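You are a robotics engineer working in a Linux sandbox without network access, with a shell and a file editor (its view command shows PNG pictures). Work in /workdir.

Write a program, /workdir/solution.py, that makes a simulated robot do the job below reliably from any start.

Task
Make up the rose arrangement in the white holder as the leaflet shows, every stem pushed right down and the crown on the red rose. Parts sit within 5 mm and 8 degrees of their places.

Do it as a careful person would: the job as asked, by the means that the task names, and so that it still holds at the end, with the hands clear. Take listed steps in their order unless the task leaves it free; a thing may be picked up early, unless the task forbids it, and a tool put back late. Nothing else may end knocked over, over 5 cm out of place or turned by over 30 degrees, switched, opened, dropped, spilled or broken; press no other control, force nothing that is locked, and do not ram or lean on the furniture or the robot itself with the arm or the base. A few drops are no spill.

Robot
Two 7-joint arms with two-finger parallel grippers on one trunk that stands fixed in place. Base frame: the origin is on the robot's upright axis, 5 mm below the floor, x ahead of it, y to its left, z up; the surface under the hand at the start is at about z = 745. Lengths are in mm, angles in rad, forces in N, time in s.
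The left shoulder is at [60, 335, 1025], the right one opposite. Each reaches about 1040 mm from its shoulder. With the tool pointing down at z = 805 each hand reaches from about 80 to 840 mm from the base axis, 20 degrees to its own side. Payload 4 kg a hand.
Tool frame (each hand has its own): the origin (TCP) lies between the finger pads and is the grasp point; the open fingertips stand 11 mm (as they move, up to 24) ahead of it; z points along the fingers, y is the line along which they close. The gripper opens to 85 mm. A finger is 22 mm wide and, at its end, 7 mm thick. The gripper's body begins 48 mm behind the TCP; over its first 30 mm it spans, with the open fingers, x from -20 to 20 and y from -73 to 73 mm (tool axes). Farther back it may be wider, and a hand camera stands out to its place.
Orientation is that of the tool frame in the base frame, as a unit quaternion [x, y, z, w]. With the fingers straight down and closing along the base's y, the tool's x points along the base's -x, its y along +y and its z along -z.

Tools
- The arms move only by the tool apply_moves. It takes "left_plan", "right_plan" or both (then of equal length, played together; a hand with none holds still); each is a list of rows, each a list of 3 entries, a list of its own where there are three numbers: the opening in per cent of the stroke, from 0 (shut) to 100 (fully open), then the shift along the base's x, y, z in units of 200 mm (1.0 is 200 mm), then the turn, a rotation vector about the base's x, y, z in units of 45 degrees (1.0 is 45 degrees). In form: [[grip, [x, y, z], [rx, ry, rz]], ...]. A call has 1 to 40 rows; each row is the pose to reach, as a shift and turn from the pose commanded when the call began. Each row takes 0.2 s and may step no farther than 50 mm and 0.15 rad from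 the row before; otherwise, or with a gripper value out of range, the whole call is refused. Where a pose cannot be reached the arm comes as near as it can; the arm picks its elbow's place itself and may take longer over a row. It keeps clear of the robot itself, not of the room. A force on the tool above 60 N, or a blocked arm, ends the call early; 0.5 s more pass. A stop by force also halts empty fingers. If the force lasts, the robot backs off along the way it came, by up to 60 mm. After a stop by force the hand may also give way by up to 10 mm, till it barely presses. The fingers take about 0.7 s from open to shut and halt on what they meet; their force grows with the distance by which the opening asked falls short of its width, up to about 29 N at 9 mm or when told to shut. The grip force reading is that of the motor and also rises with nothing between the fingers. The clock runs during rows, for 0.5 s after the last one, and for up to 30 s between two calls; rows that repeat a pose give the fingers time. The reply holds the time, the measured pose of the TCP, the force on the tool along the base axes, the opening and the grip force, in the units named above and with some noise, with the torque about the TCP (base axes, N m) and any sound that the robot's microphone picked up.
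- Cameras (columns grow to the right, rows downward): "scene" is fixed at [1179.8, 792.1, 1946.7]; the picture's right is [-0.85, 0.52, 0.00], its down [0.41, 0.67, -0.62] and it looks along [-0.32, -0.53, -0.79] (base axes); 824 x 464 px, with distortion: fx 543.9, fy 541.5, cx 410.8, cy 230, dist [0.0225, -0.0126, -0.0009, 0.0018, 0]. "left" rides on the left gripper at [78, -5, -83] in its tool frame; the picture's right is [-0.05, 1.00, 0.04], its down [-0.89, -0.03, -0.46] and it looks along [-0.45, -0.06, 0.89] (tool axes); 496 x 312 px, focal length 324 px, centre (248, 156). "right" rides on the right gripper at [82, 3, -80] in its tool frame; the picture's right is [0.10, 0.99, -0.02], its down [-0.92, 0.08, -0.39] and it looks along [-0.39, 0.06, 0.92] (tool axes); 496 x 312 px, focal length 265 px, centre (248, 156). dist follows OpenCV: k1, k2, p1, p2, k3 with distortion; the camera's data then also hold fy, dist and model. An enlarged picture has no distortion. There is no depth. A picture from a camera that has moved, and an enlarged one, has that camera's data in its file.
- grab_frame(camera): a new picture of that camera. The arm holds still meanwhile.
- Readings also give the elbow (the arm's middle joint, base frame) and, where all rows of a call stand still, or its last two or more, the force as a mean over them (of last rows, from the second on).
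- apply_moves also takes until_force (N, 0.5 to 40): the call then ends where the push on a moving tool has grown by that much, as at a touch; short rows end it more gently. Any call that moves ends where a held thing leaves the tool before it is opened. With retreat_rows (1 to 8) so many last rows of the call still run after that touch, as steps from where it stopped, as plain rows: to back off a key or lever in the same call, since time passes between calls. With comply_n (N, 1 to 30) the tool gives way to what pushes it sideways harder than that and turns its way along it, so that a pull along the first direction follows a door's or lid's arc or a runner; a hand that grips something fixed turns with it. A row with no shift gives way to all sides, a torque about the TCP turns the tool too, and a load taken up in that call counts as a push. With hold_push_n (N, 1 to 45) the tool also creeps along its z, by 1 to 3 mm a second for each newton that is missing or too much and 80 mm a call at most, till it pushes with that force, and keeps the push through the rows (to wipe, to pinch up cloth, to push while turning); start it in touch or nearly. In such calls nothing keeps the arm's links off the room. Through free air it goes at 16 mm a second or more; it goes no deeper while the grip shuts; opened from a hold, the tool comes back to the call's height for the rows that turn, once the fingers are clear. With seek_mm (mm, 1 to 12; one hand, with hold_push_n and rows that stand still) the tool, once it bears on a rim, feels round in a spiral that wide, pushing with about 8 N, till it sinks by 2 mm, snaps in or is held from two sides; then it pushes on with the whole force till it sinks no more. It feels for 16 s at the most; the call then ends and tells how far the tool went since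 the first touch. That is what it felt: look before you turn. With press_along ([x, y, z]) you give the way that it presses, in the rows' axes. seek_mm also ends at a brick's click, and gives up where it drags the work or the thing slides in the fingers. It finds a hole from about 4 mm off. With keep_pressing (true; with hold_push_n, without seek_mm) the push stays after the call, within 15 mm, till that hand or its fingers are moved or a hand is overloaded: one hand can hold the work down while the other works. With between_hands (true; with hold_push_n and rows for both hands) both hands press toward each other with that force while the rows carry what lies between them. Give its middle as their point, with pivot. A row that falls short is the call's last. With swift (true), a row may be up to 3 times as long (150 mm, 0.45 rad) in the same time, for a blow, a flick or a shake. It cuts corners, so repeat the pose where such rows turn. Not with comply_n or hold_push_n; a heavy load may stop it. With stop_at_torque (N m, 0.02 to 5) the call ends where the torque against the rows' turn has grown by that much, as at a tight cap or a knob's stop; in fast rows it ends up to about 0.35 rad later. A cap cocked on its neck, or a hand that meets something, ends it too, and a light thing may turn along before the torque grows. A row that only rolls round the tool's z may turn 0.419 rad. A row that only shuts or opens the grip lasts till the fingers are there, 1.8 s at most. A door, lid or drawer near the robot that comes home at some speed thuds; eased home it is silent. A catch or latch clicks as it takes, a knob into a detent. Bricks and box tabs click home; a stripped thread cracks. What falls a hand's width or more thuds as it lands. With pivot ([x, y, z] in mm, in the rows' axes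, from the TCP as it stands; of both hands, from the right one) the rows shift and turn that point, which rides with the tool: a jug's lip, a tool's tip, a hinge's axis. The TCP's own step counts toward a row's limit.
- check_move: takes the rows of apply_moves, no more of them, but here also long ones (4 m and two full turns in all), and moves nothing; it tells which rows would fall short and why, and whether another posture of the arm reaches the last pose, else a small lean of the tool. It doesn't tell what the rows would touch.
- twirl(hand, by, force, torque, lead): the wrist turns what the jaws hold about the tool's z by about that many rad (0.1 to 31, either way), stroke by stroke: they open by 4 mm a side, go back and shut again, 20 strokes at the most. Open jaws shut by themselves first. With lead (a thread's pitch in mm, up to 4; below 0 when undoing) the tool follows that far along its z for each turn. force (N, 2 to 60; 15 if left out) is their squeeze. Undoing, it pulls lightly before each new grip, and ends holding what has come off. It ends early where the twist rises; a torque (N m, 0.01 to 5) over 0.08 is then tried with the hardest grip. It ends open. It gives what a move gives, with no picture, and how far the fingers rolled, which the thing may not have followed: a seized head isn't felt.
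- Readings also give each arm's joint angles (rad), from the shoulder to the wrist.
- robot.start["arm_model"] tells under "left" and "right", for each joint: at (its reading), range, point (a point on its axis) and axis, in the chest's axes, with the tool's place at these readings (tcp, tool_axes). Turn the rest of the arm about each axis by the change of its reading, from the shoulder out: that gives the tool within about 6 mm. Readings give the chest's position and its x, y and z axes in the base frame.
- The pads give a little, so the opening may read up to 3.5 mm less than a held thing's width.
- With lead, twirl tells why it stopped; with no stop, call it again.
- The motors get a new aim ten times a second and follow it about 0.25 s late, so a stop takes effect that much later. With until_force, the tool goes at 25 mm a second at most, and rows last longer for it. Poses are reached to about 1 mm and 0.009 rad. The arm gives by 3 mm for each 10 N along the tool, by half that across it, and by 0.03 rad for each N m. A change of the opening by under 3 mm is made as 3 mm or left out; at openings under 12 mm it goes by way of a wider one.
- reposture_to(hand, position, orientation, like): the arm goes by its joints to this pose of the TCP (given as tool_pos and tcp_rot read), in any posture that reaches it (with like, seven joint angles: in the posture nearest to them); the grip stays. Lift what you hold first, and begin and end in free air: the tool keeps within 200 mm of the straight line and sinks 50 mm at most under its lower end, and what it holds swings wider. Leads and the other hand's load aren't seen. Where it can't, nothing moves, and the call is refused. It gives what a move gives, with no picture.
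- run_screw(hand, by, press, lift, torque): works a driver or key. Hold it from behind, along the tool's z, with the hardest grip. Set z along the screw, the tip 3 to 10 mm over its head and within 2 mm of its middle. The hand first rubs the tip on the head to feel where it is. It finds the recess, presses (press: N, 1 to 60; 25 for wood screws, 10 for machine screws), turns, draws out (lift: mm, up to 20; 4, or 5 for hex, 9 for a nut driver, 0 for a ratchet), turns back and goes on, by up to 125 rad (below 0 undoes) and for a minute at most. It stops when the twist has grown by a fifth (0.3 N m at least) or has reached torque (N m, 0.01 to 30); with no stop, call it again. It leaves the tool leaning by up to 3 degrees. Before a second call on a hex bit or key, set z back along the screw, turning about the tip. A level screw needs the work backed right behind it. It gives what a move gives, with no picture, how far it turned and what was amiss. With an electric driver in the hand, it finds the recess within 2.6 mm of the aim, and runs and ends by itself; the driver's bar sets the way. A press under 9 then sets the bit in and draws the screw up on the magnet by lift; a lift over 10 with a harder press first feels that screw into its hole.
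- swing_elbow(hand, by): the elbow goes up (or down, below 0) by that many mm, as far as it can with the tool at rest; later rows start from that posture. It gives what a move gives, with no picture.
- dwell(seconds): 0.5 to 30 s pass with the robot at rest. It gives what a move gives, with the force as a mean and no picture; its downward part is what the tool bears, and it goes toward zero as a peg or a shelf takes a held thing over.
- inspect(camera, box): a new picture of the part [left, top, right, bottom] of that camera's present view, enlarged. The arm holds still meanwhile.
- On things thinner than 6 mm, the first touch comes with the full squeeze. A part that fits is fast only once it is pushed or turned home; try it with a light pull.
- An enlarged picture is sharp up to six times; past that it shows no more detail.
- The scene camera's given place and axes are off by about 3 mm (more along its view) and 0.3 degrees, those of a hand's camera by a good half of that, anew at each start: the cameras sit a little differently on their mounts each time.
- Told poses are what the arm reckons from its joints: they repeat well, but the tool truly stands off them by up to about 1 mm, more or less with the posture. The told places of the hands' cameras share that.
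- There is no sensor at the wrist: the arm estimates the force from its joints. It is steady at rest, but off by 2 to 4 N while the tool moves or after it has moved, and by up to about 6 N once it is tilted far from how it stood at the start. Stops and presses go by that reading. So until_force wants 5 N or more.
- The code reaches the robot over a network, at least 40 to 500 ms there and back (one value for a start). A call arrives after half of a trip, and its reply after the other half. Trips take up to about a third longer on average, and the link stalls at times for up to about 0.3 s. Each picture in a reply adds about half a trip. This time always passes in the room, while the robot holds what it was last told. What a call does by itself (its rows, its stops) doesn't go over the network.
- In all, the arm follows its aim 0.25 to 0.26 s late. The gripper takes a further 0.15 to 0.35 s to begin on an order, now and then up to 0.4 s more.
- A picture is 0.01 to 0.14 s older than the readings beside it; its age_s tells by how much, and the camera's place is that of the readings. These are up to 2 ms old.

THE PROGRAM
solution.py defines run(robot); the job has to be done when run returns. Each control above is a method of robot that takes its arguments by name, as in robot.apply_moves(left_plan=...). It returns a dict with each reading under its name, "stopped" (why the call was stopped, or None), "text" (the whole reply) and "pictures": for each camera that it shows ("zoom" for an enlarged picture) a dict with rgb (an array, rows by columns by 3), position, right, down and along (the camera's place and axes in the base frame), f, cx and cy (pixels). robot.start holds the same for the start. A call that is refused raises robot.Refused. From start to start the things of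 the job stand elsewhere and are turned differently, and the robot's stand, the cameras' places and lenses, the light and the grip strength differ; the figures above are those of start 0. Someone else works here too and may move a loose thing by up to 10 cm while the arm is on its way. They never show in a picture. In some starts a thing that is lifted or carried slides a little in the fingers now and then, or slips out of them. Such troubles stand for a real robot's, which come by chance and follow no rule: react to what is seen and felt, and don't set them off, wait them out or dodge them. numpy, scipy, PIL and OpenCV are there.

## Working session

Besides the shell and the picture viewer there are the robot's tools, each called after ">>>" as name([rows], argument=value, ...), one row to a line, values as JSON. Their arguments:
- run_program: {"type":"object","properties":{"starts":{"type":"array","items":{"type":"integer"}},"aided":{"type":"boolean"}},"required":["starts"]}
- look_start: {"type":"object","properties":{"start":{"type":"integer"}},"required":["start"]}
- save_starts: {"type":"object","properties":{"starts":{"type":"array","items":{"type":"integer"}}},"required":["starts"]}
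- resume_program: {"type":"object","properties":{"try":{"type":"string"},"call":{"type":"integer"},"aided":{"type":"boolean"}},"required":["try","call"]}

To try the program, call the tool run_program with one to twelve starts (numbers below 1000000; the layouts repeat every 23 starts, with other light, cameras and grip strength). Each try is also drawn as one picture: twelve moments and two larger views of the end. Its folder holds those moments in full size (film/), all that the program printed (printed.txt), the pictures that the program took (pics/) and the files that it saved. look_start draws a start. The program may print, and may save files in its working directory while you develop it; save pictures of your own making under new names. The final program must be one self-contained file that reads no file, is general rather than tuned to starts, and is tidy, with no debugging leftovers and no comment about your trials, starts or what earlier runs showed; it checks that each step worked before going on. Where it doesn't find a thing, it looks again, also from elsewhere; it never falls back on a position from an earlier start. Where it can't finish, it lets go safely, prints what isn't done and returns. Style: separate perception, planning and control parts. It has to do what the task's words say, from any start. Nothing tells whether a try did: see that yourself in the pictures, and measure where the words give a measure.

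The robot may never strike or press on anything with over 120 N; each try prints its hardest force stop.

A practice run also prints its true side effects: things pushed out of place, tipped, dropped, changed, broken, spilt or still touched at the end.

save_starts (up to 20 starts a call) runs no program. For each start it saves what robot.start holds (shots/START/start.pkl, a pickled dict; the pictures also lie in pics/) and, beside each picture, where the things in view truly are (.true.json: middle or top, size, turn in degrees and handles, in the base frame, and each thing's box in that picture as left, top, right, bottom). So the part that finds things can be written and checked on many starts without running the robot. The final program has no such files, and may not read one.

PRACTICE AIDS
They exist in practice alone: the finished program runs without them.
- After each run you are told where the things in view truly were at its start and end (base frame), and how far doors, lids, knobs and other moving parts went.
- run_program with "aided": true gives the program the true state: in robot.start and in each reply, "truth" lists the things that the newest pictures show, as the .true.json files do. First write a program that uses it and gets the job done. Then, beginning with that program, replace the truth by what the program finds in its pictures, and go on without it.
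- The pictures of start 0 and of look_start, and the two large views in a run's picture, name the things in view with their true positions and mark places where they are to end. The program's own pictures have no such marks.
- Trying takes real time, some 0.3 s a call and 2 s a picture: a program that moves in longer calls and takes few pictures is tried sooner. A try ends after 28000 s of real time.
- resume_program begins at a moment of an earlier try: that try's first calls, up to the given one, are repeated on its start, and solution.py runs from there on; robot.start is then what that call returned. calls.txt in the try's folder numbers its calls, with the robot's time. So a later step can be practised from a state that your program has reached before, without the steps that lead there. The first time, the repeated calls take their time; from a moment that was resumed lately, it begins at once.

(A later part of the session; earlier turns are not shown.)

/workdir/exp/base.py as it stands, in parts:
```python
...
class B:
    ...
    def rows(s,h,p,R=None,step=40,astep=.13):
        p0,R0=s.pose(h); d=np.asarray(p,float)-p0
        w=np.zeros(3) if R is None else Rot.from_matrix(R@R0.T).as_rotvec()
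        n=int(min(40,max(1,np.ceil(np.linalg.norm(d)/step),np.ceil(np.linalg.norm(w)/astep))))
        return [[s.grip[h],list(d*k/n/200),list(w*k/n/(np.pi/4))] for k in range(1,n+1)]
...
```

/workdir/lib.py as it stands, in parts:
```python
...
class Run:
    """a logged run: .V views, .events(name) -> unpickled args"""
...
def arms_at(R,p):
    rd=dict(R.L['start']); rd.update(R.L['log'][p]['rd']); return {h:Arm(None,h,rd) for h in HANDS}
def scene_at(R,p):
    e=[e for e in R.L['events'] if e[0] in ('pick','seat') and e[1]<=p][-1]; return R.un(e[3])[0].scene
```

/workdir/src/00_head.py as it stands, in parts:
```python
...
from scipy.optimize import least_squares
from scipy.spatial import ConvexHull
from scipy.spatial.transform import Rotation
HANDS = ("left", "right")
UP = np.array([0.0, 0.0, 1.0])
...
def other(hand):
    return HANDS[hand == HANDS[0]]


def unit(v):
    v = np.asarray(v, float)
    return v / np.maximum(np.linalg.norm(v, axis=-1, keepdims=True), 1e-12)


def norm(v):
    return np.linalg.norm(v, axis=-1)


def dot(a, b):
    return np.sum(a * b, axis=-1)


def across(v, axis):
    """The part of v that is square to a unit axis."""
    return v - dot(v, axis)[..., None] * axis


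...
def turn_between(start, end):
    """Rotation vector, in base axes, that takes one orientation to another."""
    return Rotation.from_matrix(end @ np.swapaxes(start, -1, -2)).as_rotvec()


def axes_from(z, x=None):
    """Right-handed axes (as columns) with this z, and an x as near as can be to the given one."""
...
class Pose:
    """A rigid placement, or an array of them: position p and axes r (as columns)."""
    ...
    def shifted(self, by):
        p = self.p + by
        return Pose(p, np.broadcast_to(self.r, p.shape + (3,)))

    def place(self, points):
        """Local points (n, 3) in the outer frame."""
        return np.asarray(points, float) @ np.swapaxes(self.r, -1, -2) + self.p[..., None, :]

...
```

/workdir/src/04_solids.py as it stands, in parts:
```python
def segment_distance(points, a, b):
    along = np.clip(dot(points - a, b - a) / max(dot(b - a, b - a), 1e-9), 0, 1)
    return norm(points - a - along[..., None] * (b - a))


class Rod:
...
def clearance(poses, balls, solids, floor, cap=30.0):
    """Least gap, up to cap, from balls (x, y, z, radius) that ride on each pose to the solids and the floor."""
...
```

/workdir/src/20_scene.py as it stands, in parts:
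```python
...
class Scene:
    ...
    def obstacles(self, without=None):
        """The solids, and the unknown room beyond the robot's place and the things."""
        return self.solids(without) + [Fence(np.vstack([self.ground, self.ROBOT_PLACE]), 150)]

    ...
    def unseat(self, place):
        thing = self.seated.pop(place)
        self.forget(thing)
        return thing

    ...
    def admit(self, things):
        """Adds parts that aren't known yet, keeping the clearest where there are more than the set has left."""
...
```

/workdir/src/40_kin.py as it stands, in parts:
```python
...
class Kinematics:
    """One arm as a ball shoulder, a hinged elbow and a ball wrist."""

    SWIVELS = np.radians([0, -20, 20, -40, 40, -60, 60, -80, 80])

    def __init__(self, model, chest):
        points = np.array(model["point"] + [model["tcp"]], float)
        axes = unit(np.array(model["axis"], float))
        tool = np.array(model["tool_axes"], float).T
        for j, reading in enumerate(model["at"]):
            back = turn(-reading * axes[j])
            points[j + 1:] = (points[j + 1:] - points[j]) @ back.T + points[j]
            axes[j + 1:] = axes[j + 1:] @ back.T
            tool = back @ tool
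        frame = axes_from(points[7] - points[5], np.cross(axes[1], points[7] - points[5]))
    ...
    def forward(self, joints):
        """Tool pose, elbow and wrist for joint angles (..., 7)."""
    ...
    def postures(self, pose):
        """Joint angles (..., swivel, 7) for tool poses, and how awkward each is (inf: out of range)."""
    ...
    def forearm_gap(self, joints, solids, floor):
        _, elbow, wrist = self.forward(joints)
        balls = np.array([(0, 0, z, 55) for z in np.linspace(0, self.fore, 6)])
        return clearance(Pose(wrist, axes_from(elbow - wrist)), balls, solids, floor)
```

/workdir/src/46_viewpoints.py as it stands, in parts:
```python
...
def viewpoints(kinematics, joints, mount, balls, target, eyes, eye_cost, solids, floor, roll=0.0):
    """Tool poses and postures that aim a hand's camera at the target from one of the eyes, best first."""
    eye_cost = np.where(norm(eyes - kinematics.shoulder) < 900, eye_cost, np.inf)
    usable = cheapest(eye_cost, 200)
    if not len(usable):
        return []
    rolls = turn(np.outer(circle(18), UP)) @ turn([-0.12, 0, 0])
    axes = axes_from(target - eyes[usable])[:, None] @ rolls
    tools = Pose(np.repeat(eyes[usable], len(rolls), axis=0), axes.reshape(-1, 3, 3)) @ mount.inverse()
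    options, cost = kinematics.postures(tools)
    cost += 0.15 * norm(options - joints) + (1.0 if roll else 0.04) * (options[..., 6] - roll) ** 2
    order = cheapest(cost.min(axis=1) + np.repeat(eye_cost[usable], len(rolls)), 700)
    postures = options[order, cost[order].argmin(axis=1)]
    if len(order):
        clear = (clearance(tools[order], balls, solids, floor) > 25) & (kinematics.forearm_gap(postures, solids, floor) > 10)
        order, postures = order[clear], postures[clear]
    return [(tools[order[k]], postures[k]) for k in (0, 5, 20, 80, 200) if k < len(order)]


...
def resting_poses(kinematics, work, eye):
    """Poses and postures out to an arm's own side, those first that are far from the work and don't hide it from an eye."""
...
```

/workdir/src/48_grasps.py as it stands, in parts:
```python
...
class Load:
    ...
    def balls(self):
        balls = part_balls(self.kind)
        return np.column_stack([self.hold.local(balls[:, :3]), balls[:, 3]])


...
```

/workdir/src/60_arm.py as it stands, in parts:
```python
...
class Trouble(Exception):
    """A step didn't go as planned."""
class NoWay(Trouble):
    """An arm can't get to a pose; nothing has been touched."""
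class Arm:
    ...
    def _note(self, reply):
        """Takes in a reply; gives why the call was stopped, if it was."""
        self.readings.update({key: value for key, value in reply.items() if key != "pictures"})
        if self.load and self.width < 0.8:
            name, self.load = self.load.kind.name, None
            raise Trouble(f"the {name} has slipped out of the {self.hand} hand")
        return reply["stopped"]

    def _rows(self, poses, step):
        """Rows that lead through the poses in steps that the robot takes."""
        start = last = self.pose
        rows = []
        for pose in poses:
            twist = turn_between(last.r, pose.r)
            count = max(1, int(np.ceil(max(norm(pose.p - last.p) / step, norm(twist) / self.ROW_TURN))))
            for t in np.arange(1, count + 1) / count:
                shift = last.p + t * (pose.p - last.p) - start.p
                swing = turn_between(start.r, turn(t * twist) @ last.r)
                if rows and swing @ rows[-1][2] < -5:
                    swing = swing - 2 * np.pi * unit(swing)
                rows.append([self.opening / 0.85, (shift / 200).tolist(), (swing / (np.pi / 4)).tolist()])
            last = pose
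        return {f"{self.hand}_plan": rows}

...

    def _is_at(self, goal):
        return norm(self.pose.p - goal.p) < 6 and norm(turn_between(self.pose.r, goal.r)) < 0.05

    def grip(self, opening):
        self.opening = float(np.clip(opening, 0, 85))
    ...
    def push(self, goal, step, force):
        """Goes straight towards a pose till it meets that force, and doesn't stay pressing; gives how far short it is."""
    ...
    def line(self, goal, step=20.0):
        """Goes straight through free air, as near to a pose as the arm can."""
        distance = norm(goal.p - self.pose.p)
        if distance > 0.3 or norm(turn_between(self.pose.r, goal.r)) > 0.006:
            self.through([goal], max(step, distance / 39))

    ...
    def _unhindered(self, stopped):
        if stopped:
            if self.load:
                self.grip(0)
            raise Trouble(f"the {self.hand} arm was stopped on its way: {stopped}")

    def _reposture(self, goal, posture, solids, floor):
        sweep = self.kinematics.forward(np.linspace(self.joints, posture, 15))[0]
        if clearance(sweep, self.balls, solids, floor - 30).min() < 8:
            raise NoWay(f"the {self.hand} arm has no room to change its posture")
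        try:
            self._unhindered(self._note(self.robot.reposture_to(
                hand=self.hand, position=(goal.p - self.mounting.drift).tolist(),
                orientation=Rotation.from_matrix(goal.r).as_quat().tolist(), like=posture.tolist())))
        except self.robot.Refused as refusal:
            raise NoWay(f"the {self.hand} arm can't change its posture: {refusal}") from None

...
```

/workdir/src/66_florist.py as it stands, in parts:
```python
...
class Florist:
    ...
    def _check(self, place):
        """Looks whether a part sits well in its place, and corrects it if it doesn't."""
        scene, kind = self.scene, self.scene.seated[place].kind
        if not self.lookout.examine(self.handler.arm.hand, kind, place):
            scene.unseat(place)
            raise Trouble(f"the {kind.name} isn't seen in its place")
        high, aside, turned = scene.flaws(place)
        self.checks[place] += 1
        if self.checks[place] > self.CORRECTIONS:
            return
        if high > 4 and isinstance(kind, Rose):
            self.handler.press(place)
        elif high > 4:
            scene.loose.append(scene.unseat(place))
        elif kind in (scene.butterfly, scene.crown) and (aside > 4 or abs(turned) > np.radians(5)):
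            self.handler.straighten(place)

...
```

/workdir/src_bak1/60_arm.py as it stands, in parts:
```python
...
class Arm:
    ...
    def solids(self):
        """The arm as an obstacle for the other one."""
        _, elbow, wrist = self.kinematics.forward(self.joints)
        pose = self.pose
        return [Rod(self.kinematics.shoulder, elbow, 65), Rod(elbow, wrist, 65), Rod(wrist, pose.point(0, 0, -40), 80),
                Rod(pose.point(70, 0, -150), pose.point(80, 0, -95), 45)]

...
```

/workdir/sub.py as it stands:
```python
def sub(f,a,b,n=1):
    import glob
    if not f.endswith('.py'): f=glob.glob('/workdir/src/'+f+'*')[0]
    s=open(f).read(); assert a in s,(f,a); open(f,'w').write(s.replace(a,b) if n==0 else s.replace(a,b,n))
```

```bash
cd /workdir && cat > src/44_route.py <<'EOF'


class Router:
    """Finds ways for an arm, with balls that ride on its tool, round solids and over a floor."""

    LEVERS = np.array([750, 750, 550, 550, 300, 320, 120])  # about how far the hand goes for each radian of a joint
    random = np.random.default_rng(0)

    def __init__(self, kinematics, balls, solids, floor):
        self.kinematics, self.balls, self.solids, self.floor = kinematics, balls, solids, floor

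    def gaps(self, postures):
        return self.kinematics.gap(postures, self.balls, self.solids, self.floor)

    def open_air(self, pose, joints):
        """The nearest pose with room all round to which the hand can draw back in a straight line, and its posture."""
        ways = unit([UP, UP - pose.z, 0.1 * UP - pose.z, UP + 0.6 * unit(across(self.kinematics.shoulder - pose.p, UP))])
        lengths = np.arange(0, 241, 12)
        path = pose.shifted(ways[:, None] * lengths[:, None])
        options, cost = self.kinematics.postures(path)
        changes = options - options[0, 0, norm(options[0, 0] - joints).argmin()]
        cost = np.where(np.abs(changes).max(axis=-1) < 1.5, cost + 3 * norm(changes) ** 2, np.inf)
        in_reach = np.logical_and.accumulate(np.isfinite(cost.min(axis=-1)) | (lengths < 30), axis=1)
        gaps = clearance(path, self.balls, self.solids, -np.inf, 28)
        merit = gaps + clearance(path, self.balls, [], self.floor, 24) + 3 * np.minimum.accumulate(gaps, axis=1) - lengths / 25
        best = np.unravel_index(np.where(in_reach, merit, -np.inf).argmax(), merit.shape)
        return path[best], options[best][cost[best].argmin()] if best[1] and np.isfinite(cost[best].min()) else joints

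    def _effort(self, start, end):
        return norm((end - start) * self.LEVERS)

    def _sweep(self, start, end):
        return np.linspace(start, end, int(self._effort(start, end) / 15) + 3)

    def route(self, start, end):
        """The postures to go through, straight from one to the next, for a short and clear way; or None."""
        nodes, known = np.array([start, end]), {}
        at_ends = self.gaps(nodes) - 1

        def are_clear(postures):
            wanted = np.min(at_ends + self._effort(postures[:, None], nodes[:2]) / 20, axis=1)
            return self.gaps(postures) > np.minimum(wanted, 22)

        for spread in (0, 0.2, 0.35, 0.5, 0.7, 0.9):
            extra = np.linspace(start, end, 50) + spread * self.random.normal(size=(50, 7))
            extra = np.clip(extra, *(self.kinematics.limits + [0.15, -0.15]).T)
            nodes = np.vstack([nodes, extra[are_clear(extra) & (spread > 0)]])
            lengths = self._effort(nodes[:, None], nodes) + 250
            for edge in (edge for edge, clear in known.items() if not clear):
                lengths[edge] = 0
            for _ in range(120):
                earlier, chain = dijkstra(lengths, indices=0, return_predecessors=True)[1], [1]
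                while chain[0] > 0:
                    chain.insert(0, earlier[chain[0]])
                if chain[0] < 0:
                    break
                for edge in zip(chain, chain[1:]):
                    known[edge] = known.get(edge) or are_clear(self._sweep(*nodes[list(edge)])).all()
                    if not known[edge]:
                        lengths[edge] = 0
                        break
                else:
                    return [posture for edge in zip(chain, chain[1:]) for posture in self._legs(*nodes[list(edge)])]

    def _legs(self, start, end):
        """Cuts a sweep into legs in which the tool neither swings wide nor sags; gives their ends."""
        for count in range(1, 12):
            stops = np.linspace(start, end, count + 1)
            places = self.kinematics.forward(np.linspace(stops[:-1], stops[1:], 9))[0].p
            bulge, sag = norm(places - np.linspace(places[0], places[-1], 9)), places[[0, -1], :, 2].min(axis=0) - places[..., 2]
            if bulge.max() < 130 and sag.max() < 30 and np.abs(end - start).max() < 1.7 * count:
                break
        return stops[1:]
EOF
python3 - <<'EOF'
from sub import sub
sub('00','from scipy.spatial import ConvexHull','from scipy.sparse.csgraph import dijkstra\nfrom scipy.spatial import ConvexHull')
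sub('04','/ max(dot(b - a, b - a), 1e-9)','/ np.maximum(dot(b - a, b - a), 1e-9)')
sub('40','''    SWIVELS = np.radians([0, -20, 20, -40, 40, -60, 60, -80, 80])
''','''    SWIVELS = np.radians([0, -20, 20, -40, 40, -60, 60, -80, 80])
    TRUNK = [Rod(np.array(a, float), np.array(b, float), radius) for a, b, radius in (
        ((-65, 0, 700), (-65, 0, 1600), 45), ((-10, -70, 1620), (-10, 70, 1620), 150), ((10, -420, 660), (10, 420, 660), 150))]
''')
sub('40','''        return clearance(Pose(wrist, axes_from(elbow - wrist)), balls, solids, floor)
''','''        return clearance(Pose(wrist, axes_from(elbow - wrist)), balls, solids + self.TRUNK, floor)

    def gap(self, joints, balls, solids, floor):
        """How far the arm, with balls that ride on its tool, keeps from the solids, the floor and the robot itself."""
        tool, elbow, _ = self.forward(joints)
        upper_arm = np.array([(0, 0, z, 55) for z in np.linspace(0, self.upper - 100, 5)])
        column = Rod(self.shoulder, self.shoulder - 290 * UP, 60)
        folded = segment_distance(tool.place(balls[:, :3]), self.shoulder, elbow[..., None, :]) - balls[:, 3] - 60
        return np.min([clearance(tool, balls, solids + self.TRUNK + [column], floor), folded.min(axis=-1),
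                       clearance(Pose(elbow, axes_from(self.shoulder - elbow)), upper_arm, solids + self.TRUNK, floor),
                       self.forearm_gap(joints, solids, floor)], axis=0)
''')
sub('46','''        clear = (clearance(tools[order], balls, solids, floor) > 25) & (kinematics.forearm_gap(postures, solids, floor) > 10)
''','''        clear = kinematics.gap(postures, balls, solids, floor) > 28
''')
s=open('src/60_arm.py').read()
s=s[:s.index('    def _reposture')]+'''    def _swing(self, posture, goal=None, halvings=2):
        """Goes by the joints to a posture; in halves, if the robot won't go in one."""
        pose = goal or self.kinematics.forward(posture)[0]
        try:
            self._unhindered(self._note(self.robot.reposture_to(
                hand=self.hand, position=(pose.p - self.mounting.drift).tolist(),
                orientation=Rotation.from_matrix(pose.r).as_quat().tolist(), like=posture.tolist())))
        except self.robot.Refused as refusal:
            if not halvings:
                raise NoWay(f"the {self.hand} arm can't change its posture: {refusal}") from None
            self._swing((self.joints + posture) / 2, None, halvings - 1)
            self._swing(posture, goal, halvings - 1)

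    def travel(self, goal, posture, solids, floor):
        """Draws back into the open, goes round the solids and comes in to a pose, in about the given posture."""
        router = Router(self.kinematics, self.balls, solids, floor)
        self.line(router.open_air(self.pose, self.joints)[0])
        over, posture = router.open_air(goal, posture)
        stops = router.route(self.joints, posture) if router.gaps(posture[None]) > 5 else None
        if stops is None:
            raise NoWay(f"there is no clear way for the {self.hand} arm")
        for stop in stops[:-1]:
            self._swing(stop)
        self._swing(posture, over)
        if norm(self.pose.p - over.p) > 6 or norm(turn_between(self.pose.r, over.r)) > 0.05:
            raise NoWay(f"the {self.hand} arm fell short on its way")
        if norm(goal.p - over.p) > 1 and self.push(goal, 5, 10) > 4:
            raise Trouble(f"the {self.hand} hand met something on its way")
'''
open('src/60_arm.py','w').write(s)
sub('60','''    def _is_at(self, goal):
        return norm(self.pose.p - goal.p) < 6 and norm(turn_between(self.pose.r, goal.r)) < 0.05

''','')
sub('60','''                if rows and swing @ rows[-1][2] < -5:
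                    swing = swing - 2 * np.pi * unit(swing)
''','')
sub('66','''            scene.loose.append(scene.unseat(place))''','''            scene.admit([scene.unseat(place)])''')
EOF
cat > t_route.py <<'EOF'
from lib import *
np.set_printoptions(legacy="1.25",precision=2,suppress=True,linewidth=200)
rng=np.random.default_rng(1)
for r in sys.argv[1:]:
    R=Run(r); N=len(R.L['log']); s=scene_at(R,N-1); out=[]
    for n in range(40):
        h=HANDS[n%2]; p1,p2=rng.integers(20,N,2); A=arms_at(R,p1); a=A[h]; B=arms_at(R,p2)[h]; K=a.kinematics; b=A[other(h)]
        if norm(a.joints-B.joints)<0.3: continue
        rest=resting_poses(b.kinematics,s.ground,np.array([1180,792,1946.]))[0][1]
        ro=Router(K,a.balls,b.kinematics.solids(rest,25)+s.obstacles(),s.table+50); t0=time.time()
        q0=ro.open_air(a.pose,a.joints)[1]; q1=ro.open_air(B.pose,B.joints)[1]; st=ro.route(q0,q1)
        out.append('%s/%.1f/%.1fs'%(len(st),ro._effort(np.array([q0]+st[:-1]),np.array(st)).sum()/ro._effort(q0,q1),time.time()-t0) if st else 'NONE %d %d %s %.1fs'%(p1,p2,ro.gaps(np.array([q0,q1])),time.time()-t0))
    print(r,' '.join(out))
EOF
python3 t_route.py 014_56 014_55 014_60 014_48
```

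```text
014_56 2/1.0/0.0s 3/1.1/0.0s 2/1.0/0.0s 1/1.0/0.0s 2/1.1/0.0s 2/1.0/0.0s 1/1.0/0.0s 2/1.0/0.0s 2/1.0/0.0s 3/1.0/0.2s 4/1.3/0.1s 2/1.0/0.0s 2/1.1/0.0s 1/1.0/0.0s 5/1.2/1.4s 2/1.0/0.0s 3/1.0/0.1s 1/1.0/0.0s 3/1.0/0.1s 1/1.0/0.0s 2/1.1/0.0s 2/1.0/0.0s 2/1.2/0.0s 1/1.0/0.0s 5/1.4/0.6s 1/1.0/0.0s 1/1.0/0.0s 1/1.0/0.0s 2/1.0/0.0s 6/1.2/1.0s
014_55 2/1.0/0.0s 1/1.0/0.0s 2/1.0/0.0s 2/1.0/0.0s 2/1.0/0.0s 1/1.0/0.0s 3/1.1/0.2s 1/1.0/0.0s 2/1.1/0.0s 1/1.0/0.0s 2/1.0/0.0s 2/1.0/0.0s 2/1.0/0.0s 2/1.4/0.1s 2/1.0/0.0s 1/1.0/0.0s 2/1.0/0.0s 3/1.0/0.0s 1/1.0/0.0s 1/1.0/0.0s 1/1.0/0.0s 2/1.0/0.0s 1/1.0/0.0s 1/1.0/0.0s 4/1.1/0.0s 2/1.1/0.1s 1/1.0/0.0s 2/1.0/0.0s 1/1.0/0.0s 2/1.0/0.0s 2/1.2/0.1s 3/1.0/0.0s 1/1.0/0.0s 2/1.0/0.0s 3/1.1/0.0s 2/1.1/0.0s
014_60 2/1.1/0.0s 1/1.0/0.0s 1/1.0/0.0s 2/1.0/0.0s 2/1.1/0.1s 3/1.2/0.2s 1/1.0/0.0s 2/1.0/0.0s 1/1.0/0.0s 2/1.0/0.0s 3/1.0/0.0s 2/1.0/0.0s 1/1.0/0.0s 3/1.0/0.0s 1/1.0/0.0s 1/1.0/0.0s 1/1.0/0.0s 3/1.0/0.0s 3/1.0/0.0s 1/1.0/0.0s 2/1.1/0.1s 3/1.0/0.0s 2/1.0/0.0s
014_48 2/1.1/0.0s 1/1.0/0.0s 3/1.2/0.1s 1/1.0/0.0s 1/1.0/0.0s 1/1.0/0.0s 2/1.0/0.0s 2/1.3/0.0s 2/1.0/0.0s 2/1.2/0.0s 2/1.1/0.0s 1/1.0/0.0s 2/2.5/0.0s 1/1.0/0.0s 1/1.0/0.0s 1/1.0/0.0s 1/1.0/0.0s 2/1.0/0.0s 1/1.0/0.0s 1/1.0/0.0s 3/1.0/0.0s 2/1.0/0.0s 1/1.0/0.0s 1/1.0/0.0s 1/1.0/0.0s 2/1.4/0.0s 1/1.0/0.0s 1/1.0/0.0s 1/1.0/0.0s
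```

```bash
cd /workdir && ls && wc -l src/*.py && cat mk.sh
```

```text
dev.py
e.py
exp
g.sh
hm.py
j.py
l.sh
lib.py
mk.sh
mkscenes.py
mont.py
pics
pics.sh
runs
scenes
shots
solution.py
src
src_bak1
src_bak2
src_bak3
start0
sub.py
sv.py
t.py
t2.py
t_check.py
t_find.py
t_held.py
t_kin.py
t_moved.py
t_plan.py
t_route.py
tab.py
v.py
viz
   133 src/00_head.py
    67 src/04_solids.py
   113 src/10_view.py
    63 src/12_fit.py
   105 src/14_holder.py
   223 src/16_kinds.py
   231 src/18_find.py
   208 src/20_scene.py
   123 src/40_kin.py
    73 src/44_route.py
    84 src/46_viewpoints.py
   315 src/48_grasps.py
   129 src/60_arm.py
    30 src/62_cameras.py
   153 src/64_lookout.py
   224 src/65_handling.py
    87 src/66_florist.py
  2361 total
#!/bin/bash
cd /workdir; if [ "$1" = final ]; then cat src/*.py > solution.py; else cat src/*.py exp/rec.py $1 > solution.py; fi; python3 -c "import solution" && wc -l solution.py
```

```bash
cd /workdir && cat src/60_arm.py src/44_route.py
```

```text
# ---------------------------------------------------------------- Control: the arms and the cameras

class Trouble(Exception):
    """A step didn't go as planned."""


class NoWay(Trouble):
    """An arm can't get to a pose; nothing has been touched."""


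class Arm:
    """Moves one arm and keeps its latest readings."""

    ROW_TURN = 0.14

    def __init__(self, robot, hand, readings):
        self.robot, self.hand, self.readings = robot, hand, readings
        chest = Pose(readings["chest position"], np.array(readings["chest axes"]).T)
        self.kinematics, self.mounting = Kinematics(readings["arm_model"][hand], chest), Mounting()
        self.opening, self.load = min(self.width, 85.0), None

    def _read(self, name):
        return np.array(self.readings[f"{self.hand}_{name}"], float)

    pose = property(lambda self: Pose(self._read("tool_pos") + self.mounting.drift, Rotation.from_quat(self._read("tcp_rot")).as_matrix()))
    joints = property(lambda self: self._read("joint angles"))
    width = property(lambda self: float(self._read("width")))
    balls = property(lambda self: np.vstack([hand_balls(self.width)] + ([self.load.balls()] if self.load else [])))
    part = property(lambda self: self.pose @ self.load.hold.inverse())

    def _note(self, reply):
        """Takes in a reply; gives why the call was stopped, if it was."""
        self.readings.update({key: value for key, value in reply.items() if key != "pictures"})
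        if self.load and self.width < 0.8:
            name, self.load = self.load.kind.name, None
            raise Trouble(f"the {name} has slipped out of the {self.hand} hand")
        return reply["stopped"]

    def _rows(self, poses, step):
        """Rows that lead through the poses in steps that the robot takes."""
        start = last = self.pose
        rows = []
        for pose in poses:
            twist = turn_between(last.r, pose.r)
            count = max(1, int(np.ceil(max(norm(pose.p - last.p) / step, norm(twist) / self.ROW_TURN))))
            for t in np.arange(1, count + 1) / count:
                shift = last.p + t * (pose.p - last.p) - start.p
                swing = turn_between(start.r, turn(t * twist) @ last.r)
                rows.append([self.opening / 0.85, (shift / 200).tolist(), (swing / (np.pi / 4)).tolist()])
            last = pose
        return {f"{self.hand}_plan": rows}

    def _move(self, **order):
        try:
            return self._note(self.robot.apply_moves(**order))
        except self.robot.Refused as refusal:
            raise NoWay(f"the {self.hand} arm's move was refused: {refusal}") from None

    def _in_reach(self, rows):
        with suppress(self.robot.Refused):
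            return "fall short" not in self.robot.check_move(**rows)["text"]

    def grip(self, opening):
        self.opening = float(np.clip(opening, 0, 85))
        self.load = None if opening else self.load
        self._move(**self._rows([self.pose] * 3, 1))

    def let_go(self, opening):
        self.grip(opening)
        self.line(self.pose.shifted(-APPROACH * self.pose.z), 8)

    def push(self, goal, step, force):
        """Goes straight towards a pose till it meets that force, and doesn't stay pressing; gives how far short it is."""
        rows = self._rows([goal], max(step, norm(goal.p - self.pose.p) / 39))
        if not self._in_reach(rows):
            raise NoWay(f"a pose is out of the {self.hand} arm's reach")
        stopped = self._move(**rows, until_force=force)
        short = goal.p - self.pose.p
        if stopped and self.load:
            self.grip(0)
        elif not stopped and norm(short) > 2:
            self.line(self.pose.shifted(-0.85 * short), 2)
        return norm(short)

    def line(self, goal, step=20.0):
        """Goes straight through free air, as near to a pose as the arm can."""
        distance = norm(goal.p - self.pose.p)
        if distance > 0.3 or norm(turn_between(self.pose.r, goal.r)) > 0.006:
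            self.through([goal], max(step, distance / 39))

    def through(self, poses, step):
        self._unhindered(self._move(**self._rows(poses, step)))

    def _unhindered(self, stopped):
        if stopped:
            if self.load:
                self.grip(0)
            raise Trouble(f"the {self.hand} arm was stopped on its way: {stopped}")

    def _swing(self, posture, goal=None, halvings=2):
        """Goes by the joints to a posture; in halves, if the robot won't go in one."""
        pose = goal or self.kinematics.forward(posture)[0]
        try:
            self._unhindered(self._note(self.robot.reposture_to(
                hand=self.hand, position=(pose.p - self.mounting.drift).tolist(),
                orientation=Rotation.from_matrix(pose.r).as_quat().tolist(), like=posture.tolist())))
        except self.robot.Refused as refusal:
            if not halvings:
                raise NoWay(f"the {self.hand} arm can't change its posture: {refusal}") from None
            self._swing((self.joints + posture) / 2, None, halvings - 1)
            self._swing(posture, goal, halvings - 1)

    def travel(self, goal, posture, solids, floor):
        """Draws back into the open, goes round the solids and comes in to a pose, in about the given posture."""
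        router = Router(self.kinematics, self.balls, solids, floor)
        self.line(router.open_air(self.pose, self.joints)[0])
        over, posture = router.open_air(goal, posture)
        stops = router.route(self.joints, posture) if router.gaps(posture[None]) > 5 else None
        if stops is None:
            raise NoWay(f"there is no clear way for the {self.hand} arm")
        for stop in stops[:-1]:
            self._swing(stop)
        self._swing(posture, over)
        if norm(self.pose.p - over.p) > 6 or norm(turn_between(self.pose.r, over.r)) > 0.05:
            raise NoWay(f"the {self.hand} arm fell short on its way")
        if norm(goal.p - over.p) > 1 and self.push(goal, 5, 10) > 4:
            raise Trouble(f"the {self.hand} hand met something on its way")


class Router:
    """Finds ways for an arm, with balls that ride on its tool, round solids and over a floor."""

    LEVERS = np.array([750, 750, 550, 550, 300, 320, 120])  # about how far the hand goes for each radian of a joint
    random = np.random.default_rng(0)

    def __init__(self, kinematics, balls, solids, floor):
        self.kinematics, self.balls, self.solids, self.floor = kinematics, balls, solids, floor

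    def gaps(self, postures):
        return self.kinematics.gap(postures, self.balls, self.solids, self.floor)

    def open_air(self, pose, joints):
        """The nearest pose with room all round to which the hand can draw back in a straight line, and its posture."""
        ways = unit([UP, UP - pose.z, 0.1 * UP - pose.z, UP + 0.6 * unit(across(self.kinematics.shoulder - pose.p, UP))])
        lengths = np.arange(0, 241, 12)
        path = pose.shifted(ways[:, None] * lengths[:, None])
        options, cost = self.kinematics.postures(path)
        changes = options - options[0, 0, norm(options[0, 0] - joints).argmin()]
        cost = np.where(np.abs(changes).max(axis=-1) < 1.5, cost + 3 * norm(changes) ** 2, np.inf)
        in_reach = np.logical_and.accumulate(np.isfinite(cost.min(axis=-1)) | (lengths < 30), axis=1)
        gaps = clearance(path, self.balls, self.solids, -np.inf, 28)
        merit = gaps + clearance(path, self.balls, [], self.floor, 24) + 3 * np.minimum.accumulate(gaps, axis=1) - lengths / 25
        best = np.unravel_index(np.where(in_reach, merit, -np.inf).argmax(), merit.shape)
        return path[best], options[best][cost[best].argmin()] if best[1] and np.isfinite(cost[best].min()) else joints

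    def _effort(self, start, end):
        return norm((end - start) * self.LEVERS)

    def _sweep(self, start, end):
        return np.linspace(start, end, int(self._effort(start, end) / 15) + 3)

    def route(self, start, end):
        """The postures to go through, straight from one to the next, for a short and clear way; or None."""
        nodes, known = np.array([start, end]), {}
        at_ends = self.gaps(nodes) - 1

        def are_clear(postures):
            wanted = np.min(at_ends + self._effort(postures[:, None], nodes[:2]) / 20, axis=1)
            return self.gaps(postures) > np.minimum(wanted, 22)

        for spread in (0, 0.2, 0.35, 0.5, 0.7, 0.9):
            extra = np.linspace(start, end, 50) + spread * self.random.normal(size=(50, 7))
            extra = np.clip(extra, *(self.kinematics.limits + [0.15, -0.15]).T)
            nodes = np.vstack([nodes, extra[are_clear(extra) & (spread > 0)]])
            lengths = self._effort(nodes[:, None], nodes) + 250
            for edge in (edge for edge, clear in known.items() if not clear):
                lengths[edge] = 0
            for _ in range(120):
                earlier, chain = dijkstra(lengths, indices=0, return_predecessors=True)[1], [1]
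                while chain[0] > 0:
                    chain.insert(0, earlier[chain[0]])
                if chain[0] < 0:
                    break
                for edge in zip(chain, chain[1:]):
                    known[edge] = known.get(edge) or are_clear(self._sweep(*nodes[list(edge)])).all()
                    if not known[edge]:
                        lengths[edge] = 0
                        break
                else:
                    return [posture for edge in zip(chain, chain[1:]) for posture in self._legs(*nodes[list(edge)])]

    def _legs(self, start, end):
        """Cuts a sweep into legs in which the tool neither swings wide nor sags; gives their ends."""
        for count in range(1, 12):
            stops = np.linspace(start, end, count + 1)
            places = self.kinematics.forward(np.linspace(stops[:-1], stops[1:], 9))[0].p
            bulge, sag = norm(places - np.linspace(places[0], places[-1], 9)), places[[0, -1], :, 2].min(axis=0) - places[..., 2]
            if bulge.max() < 130 and sag.max() < 30 and np.abs(end - start).max() < 1.7 * count:
                break
        return stops[1:]
```

```bash
cd /workdir && cat src/65_handling.py
```

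```text
# ---------------------------------------------------------------- Control: handling a part

class Handler:
    """Takes, seats, sets straight and puts aside single parts. Its arm is the one that worked last."""

    def __init__(self, lookout):
        self.lookout, self.scene, self.cameras = lookout, lookout.scene, lookout.cameras
        self.planner = Planner(self.scene, {hand: arm.kinematics for hand, arm in lookout.arms.items()})
        self.arm, self.doubted = lookout.arms[lookout.nearer(self.scene.foot)], []

    hand_costs = property(lambda self: {hand: 0.7 * (hand != self.arm.hand) for hand in HANDS})

    @contextmanager
    def _trying(self, hand, tool):
        """Marks a tool pose as one to shun if the work at it goes wrong; goes on if it was only out of reach."""
        self.arm, failed = self.lookout.arms[hand], self.planner.failed[hand]
        try:
            yield self.arm
        except Trouble as trouble:
            failed.append(tool)
            if not isinstance(trouble, NoWay) or len(failed) % 6 == 0:
                raise

    def _close_up(self, camera, kind, pose):
        return self.cameras.close_up(camera, pose.place([(0, 0, 0), (0, 0, kind.middle)]), kind.radius + 25)

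    def _confirm(self, thing):
        """Looks once more at a part and tells whether it is there. An unseen one is given up, unless it had been found anew."""
        views = []
        for camera in (self.arm.hand, "scene"):
            views.append(self._close_up(camera, thing.kind, thing.pose))
            found, clarity = find_again(thing, views)
            if clarity > 0.3:
                thing.pose = found.pose
                return True
        if not any(norm(thing.middle - place) < 6 for place in self.doubted):
            self.doubted.append(thing.middle)
            self.scene.forget(thing)
            raise Trouble(f"the {thing.kind.name} isn't seen where it was")
        return False

    def _reach_for(self, pick):
        """Brings the open fingers to a part; tells whether it was seen there on the way."""
        arm, thing, tool = self.arm, pick.thing, pick.tool
        self.lookout.park(other(arm.hand))
        arm.grip(pick.grip.opening)
        self.lookout.travel(arm.hand, tool.shifted(-APPROACH * tool.z), pick.posture)
        planned, seen = thing.pose, self._confirm(thing)
        height = np.clip(planned.local(tool.point(0, 0, 10))[2], 0, thing.kind.length)
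        shift = thing.pose.point(0, 0, height) - planned.point(0, 0, height)
        if norm(shift) > 5 or thing.kind is self.scene.butterfly and abs(planned.y @ thing.pose.y) < 0.97:
            raise NoWay(f"the {thing.kind.name} lies a little otherwise")
        tool = tool.shifted(across(shift, UP))
        arm.line(tool.shifted(-0.7 * APPROACH * tool.z))
        short = arm.push(tool, 4, 8)
        self.scene.forget(thing)
        if short > 4:
            arm.let_go(pick.grip.opening)
            raise Trouble(f"the fingers didn't get to the {thing.kind.name}")
        if pick.grip.feel:
            arm.push(tool.shifted(pick.grip.feel * tool.z), 0.8, 5)
        return seen

    def _grasp(self, pick):
        arm, thing, grip = self.arm, pick.thing, pick.grip
        seen = self._reach_for(pick)
        arm.grip(0)
        if not 0.3 * grip.width < arm.width < grip.width + 5:
            arm.let_go(grip.opening)
            if not seen:
                self.scene.phantoms.append(thing)
            raise Trouble(f"the grasp on the {thing.kind.name} failed")
        arm.load = Load(thing.kind, grip, thing.pose.inverse() @ arm.pose)

    def take(self, things):
        """Takes and lifts one of the things, or else shoves one into the open. Gives the pick if the hand holds a part."""
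        pick = self.planner.pick(things, self.hand_costs)
        if pick is None:
            return self._shove(things)
        with self._trying(pick.hand, pick.tool) as arm:
            self._grasp(pick)
            arm.line(arm.pose.shifted(pick.rise), 8)
            return pick

    def _shove(self, things):
        pick = self.planner.shove(things, self.hand_costs)
        if pick is None:
            for thing in things:
                self.scene.forget(thing)
            raise Trouble(f"there is no way to take a {things[0].kind.name}")
        with self._trying(pick.hand, pick.tool) as arm:
            if not self._reach_for(pick):
                self.scene.phantoms.append(pick.thing)
            arm.push(arm.pose.shifted(pick.rise), 4, 8)
            arm.line(arm.pose.shifted(-3 * unit(pick.rise)))
            arm.let_go(pick.grip.opening)
            self.lookout.survey(pick.thing.middle + pick.rise)

    def _measure(self, put, thorough):
        """Finds how the part sits in the hand, with the other hand's camera too if two pictures leave a doubt."""
        arm, load, helper = self.arm, self.arm.load, other(self.arm.hand)
        mount = self.cameras.mounts[arm.hand]
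        self.lookout.travel(arm.hand, *self.planner.station(arm.hand, arm.pose, put, load, arm.balls, mount, self.cameras.eye))
        if thorough:
            self.lookout.track_holder(helper)
        pads = arm.pose.shifted((fingertip_reach(arm.width) - 10) * arm.pose.z)
        views = [self._close_up(camera, load.kind, arm.part) for camera in (arm.hand, "scene")]
        pose, sure = find_held(views, [0.35, 0.9], load.kind, pads, arm.part)
        if thorough or not sure:
            target = pose.point(0, 0, 0.3 * load.kind.length)
            blockers = self.scene.solids() + [solid for solid in arm.kinematics.solids(arm.joints, 5) if solid.distance(target) > 10]
            eye = views[support(load.kind.match, views, pose[None]).argmax()].pose.p
            if self.lookout.aim(helper, target, *side_views(target, eye, blockers, self.scene.solids())):
                views.append(self._close_up(helper, load.kind, arm.part))
                pose = find_held(views, [0.35, 0.9, 0.5], load.kind, pads, arm.part)[0]
            self.lookout.park(helper)
        load.hold = pose.inverse() @ arm.pose

    def seat(self, in_block=False):
        """Puts the held part into a place of the arrangement, or into the block; tells whether it could."""
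        def plan():
            return self.planner.seat(self.arm.hand, self.arm.joints, self.arm.load, in_block)

        for attempt in range(4):
            put = plan()
            if put is None:
                break
            with self._trying(self.arm.hand, put.tool):
                self._measure(put, attempt > 0)
                put = plan()
                if put and self._insert(put, attempt > 0):
                    return True
        return False

    def _insert(self, put, holder_is_sure):
        """Lowers the part into its place and lets go; tells whether it went in."""
        arm, scene, place = self.arm, self.scene, put.place
        mouth, tool_in_seat = scene.mouth(place), scene.seat(place).inverse() @ put.tool.shifted(-put.short * UP)
        hover = put.tool.shifted(mouth + (18 - put.short) * UP)
        self.lookout.travel(arm.hand, hover, put.posture)
        misses = [0 * UP]
        if isinstance(place, tuple):
            misses += list(2.3 * heading(circle(6)))
        elif not scene.track_holder([self.cameras.whole(arm.hand), self.cameras.close_up("scene", scene.holder.top, 150)]):
            misses *= holder_is_sure
        home = scene.seat(place) @ tool_in_seat
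        for miss in misses if norm(across(home.p + mouth - hover.p, UP)) < 6 else []:
            for height in (8, 6):
                arm.line(home.shifted(mouth + miss + height * UP), 5)
            arm.push(home.shifted(across(mouth, UP) + miss + (put.short or -3) * UP), 2, 7)
            if arm.pose.p[2] - home.p[2] < 0.65 * mouth[2]:
                self._release(place, home)
                return True
            arm.line(arm.pose.shifted(10 * UP), 5)
        return False

    def _release(self, place, home):
        """Lets go of a part that is in its place. The crown first goes round the middle, which sets the red rose upright."""
        arm, load = self.arm, self.arm.load
        if place == "crown":
            middle = home.shifted(max(Crown.DROP, arm.pose.p[2] - home.p[2] + 0.5) * UP + self.scene.tip_offset(Holder.CENTRE[0]))
            first = bearing(arm.pose.p - middle.p)
            arm.through([middle.shifted(Crown.PLAY * heading(first + angle)) for angle in circle(16)] + [middle], 1)
        self.scene.book(Thing(load.kind, home @ load.hold.inverse()), place)
        arm.let_go(load.grip.release)

    def straighten(self, place):
        """Takes hold of a seated part again, and sets it upright and turns it right."""
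        scene, thing = self.scene, self.scene.seated[place]
        pick = self.planner.regrip(thing, self.hand_costs)
        if pick:
            scene.forget(thing)
            with self._trying(pick.hand, pick.tool) as arm:
                self._grasp(pick)
                homes = scene.seat(place) @ pick.grip.spins @ arm.load.hold
                home = homes[norm(turn_between(arm.pose.r, homes.r)).argmin()]
                if thing.kind.stem:
                    arm.push(home.shifted(scene.tip_offset(place) + (arm.pose.p - home.p) * UP), 1, 8)
                self._release(place, home)

    def press(self, place):
        """Pushes a stem right down with the shut fingertips."""
        thing = self.scene.seated[place]
        top = thing.pose.point(0, 0, thing.kind.length)
        for hand in (self.arm.hand, other(self.arm.hand)):
            put = self.planner.press(hand, self.lookout.arms[hand].joints, top + 8 * UP)
            if put:
                self.scene.forget(thing)
                with self._trying(hand, put.tool) as arm:
                    self.lookout.park(other(hand))
                    arm.grip(0)
                    self.lookout.travel(hand, put.tool, put.posture)
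                    arm.push(put.tool.shifted(-(self.scene.flaws(place)[0] + 11) * UP), 2, 10)
                    arm.line(put.tool.shifted(30 * UP))
                    return

    def put_aside(self):
        """Frees the hand: stands a butterfly in the block, or lays a part on the table. Tells whether it is known how it lies."""
        load = self.arm.load
        if load.kind is self.scene.butterfly and self.seat(in_block=True):
            return True
        for _ in range(4):
            put = self.planner.lay_down(self.arm.hand, self.arm.joints, load)
            if put:
                with self._trying(self.arm.hand, put.tool) as arm:
                    self.lookout.travel(arm.hand, put.tool.shifted(25 * UP), put.posture)
                    arm.push(put.tool.shifted(-3 * UP), 2, 6)
                    arm.let_go(load.grip.opening)
                    return False
        raise Trouble(f"there is no place to lay the {load.kind.name} down")

    def set_down(self):
        """Lowers the held part, as it is, on to the nearest free spot of the table."""
        arm, scene, load = self.arm, self.scene, self.arm.load
        spots = grid_around(scene.foot, scene.EXTENT, 30)
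        shifts = spots - arm.part.point(0, 0, load.kind.length / 2)
        merit = np.minimum(scene.room(spots), 150) + np.minimum(scene.over_table(spots), 60) - 0.1 * norm(shifts)
        gap = clearance(arm.pose, arm.balls, [], scene.table, np.inf)
        low = arm.pose.shifted(across(shifts[merit.argmax()], UP) - gap * UP)
        self.lookout.travel(arm.hand, low.shifted(40 * UP), arm.joints)
        arm.push(low, 2, 6)
        arm.let_go(load.grip.opening)
```

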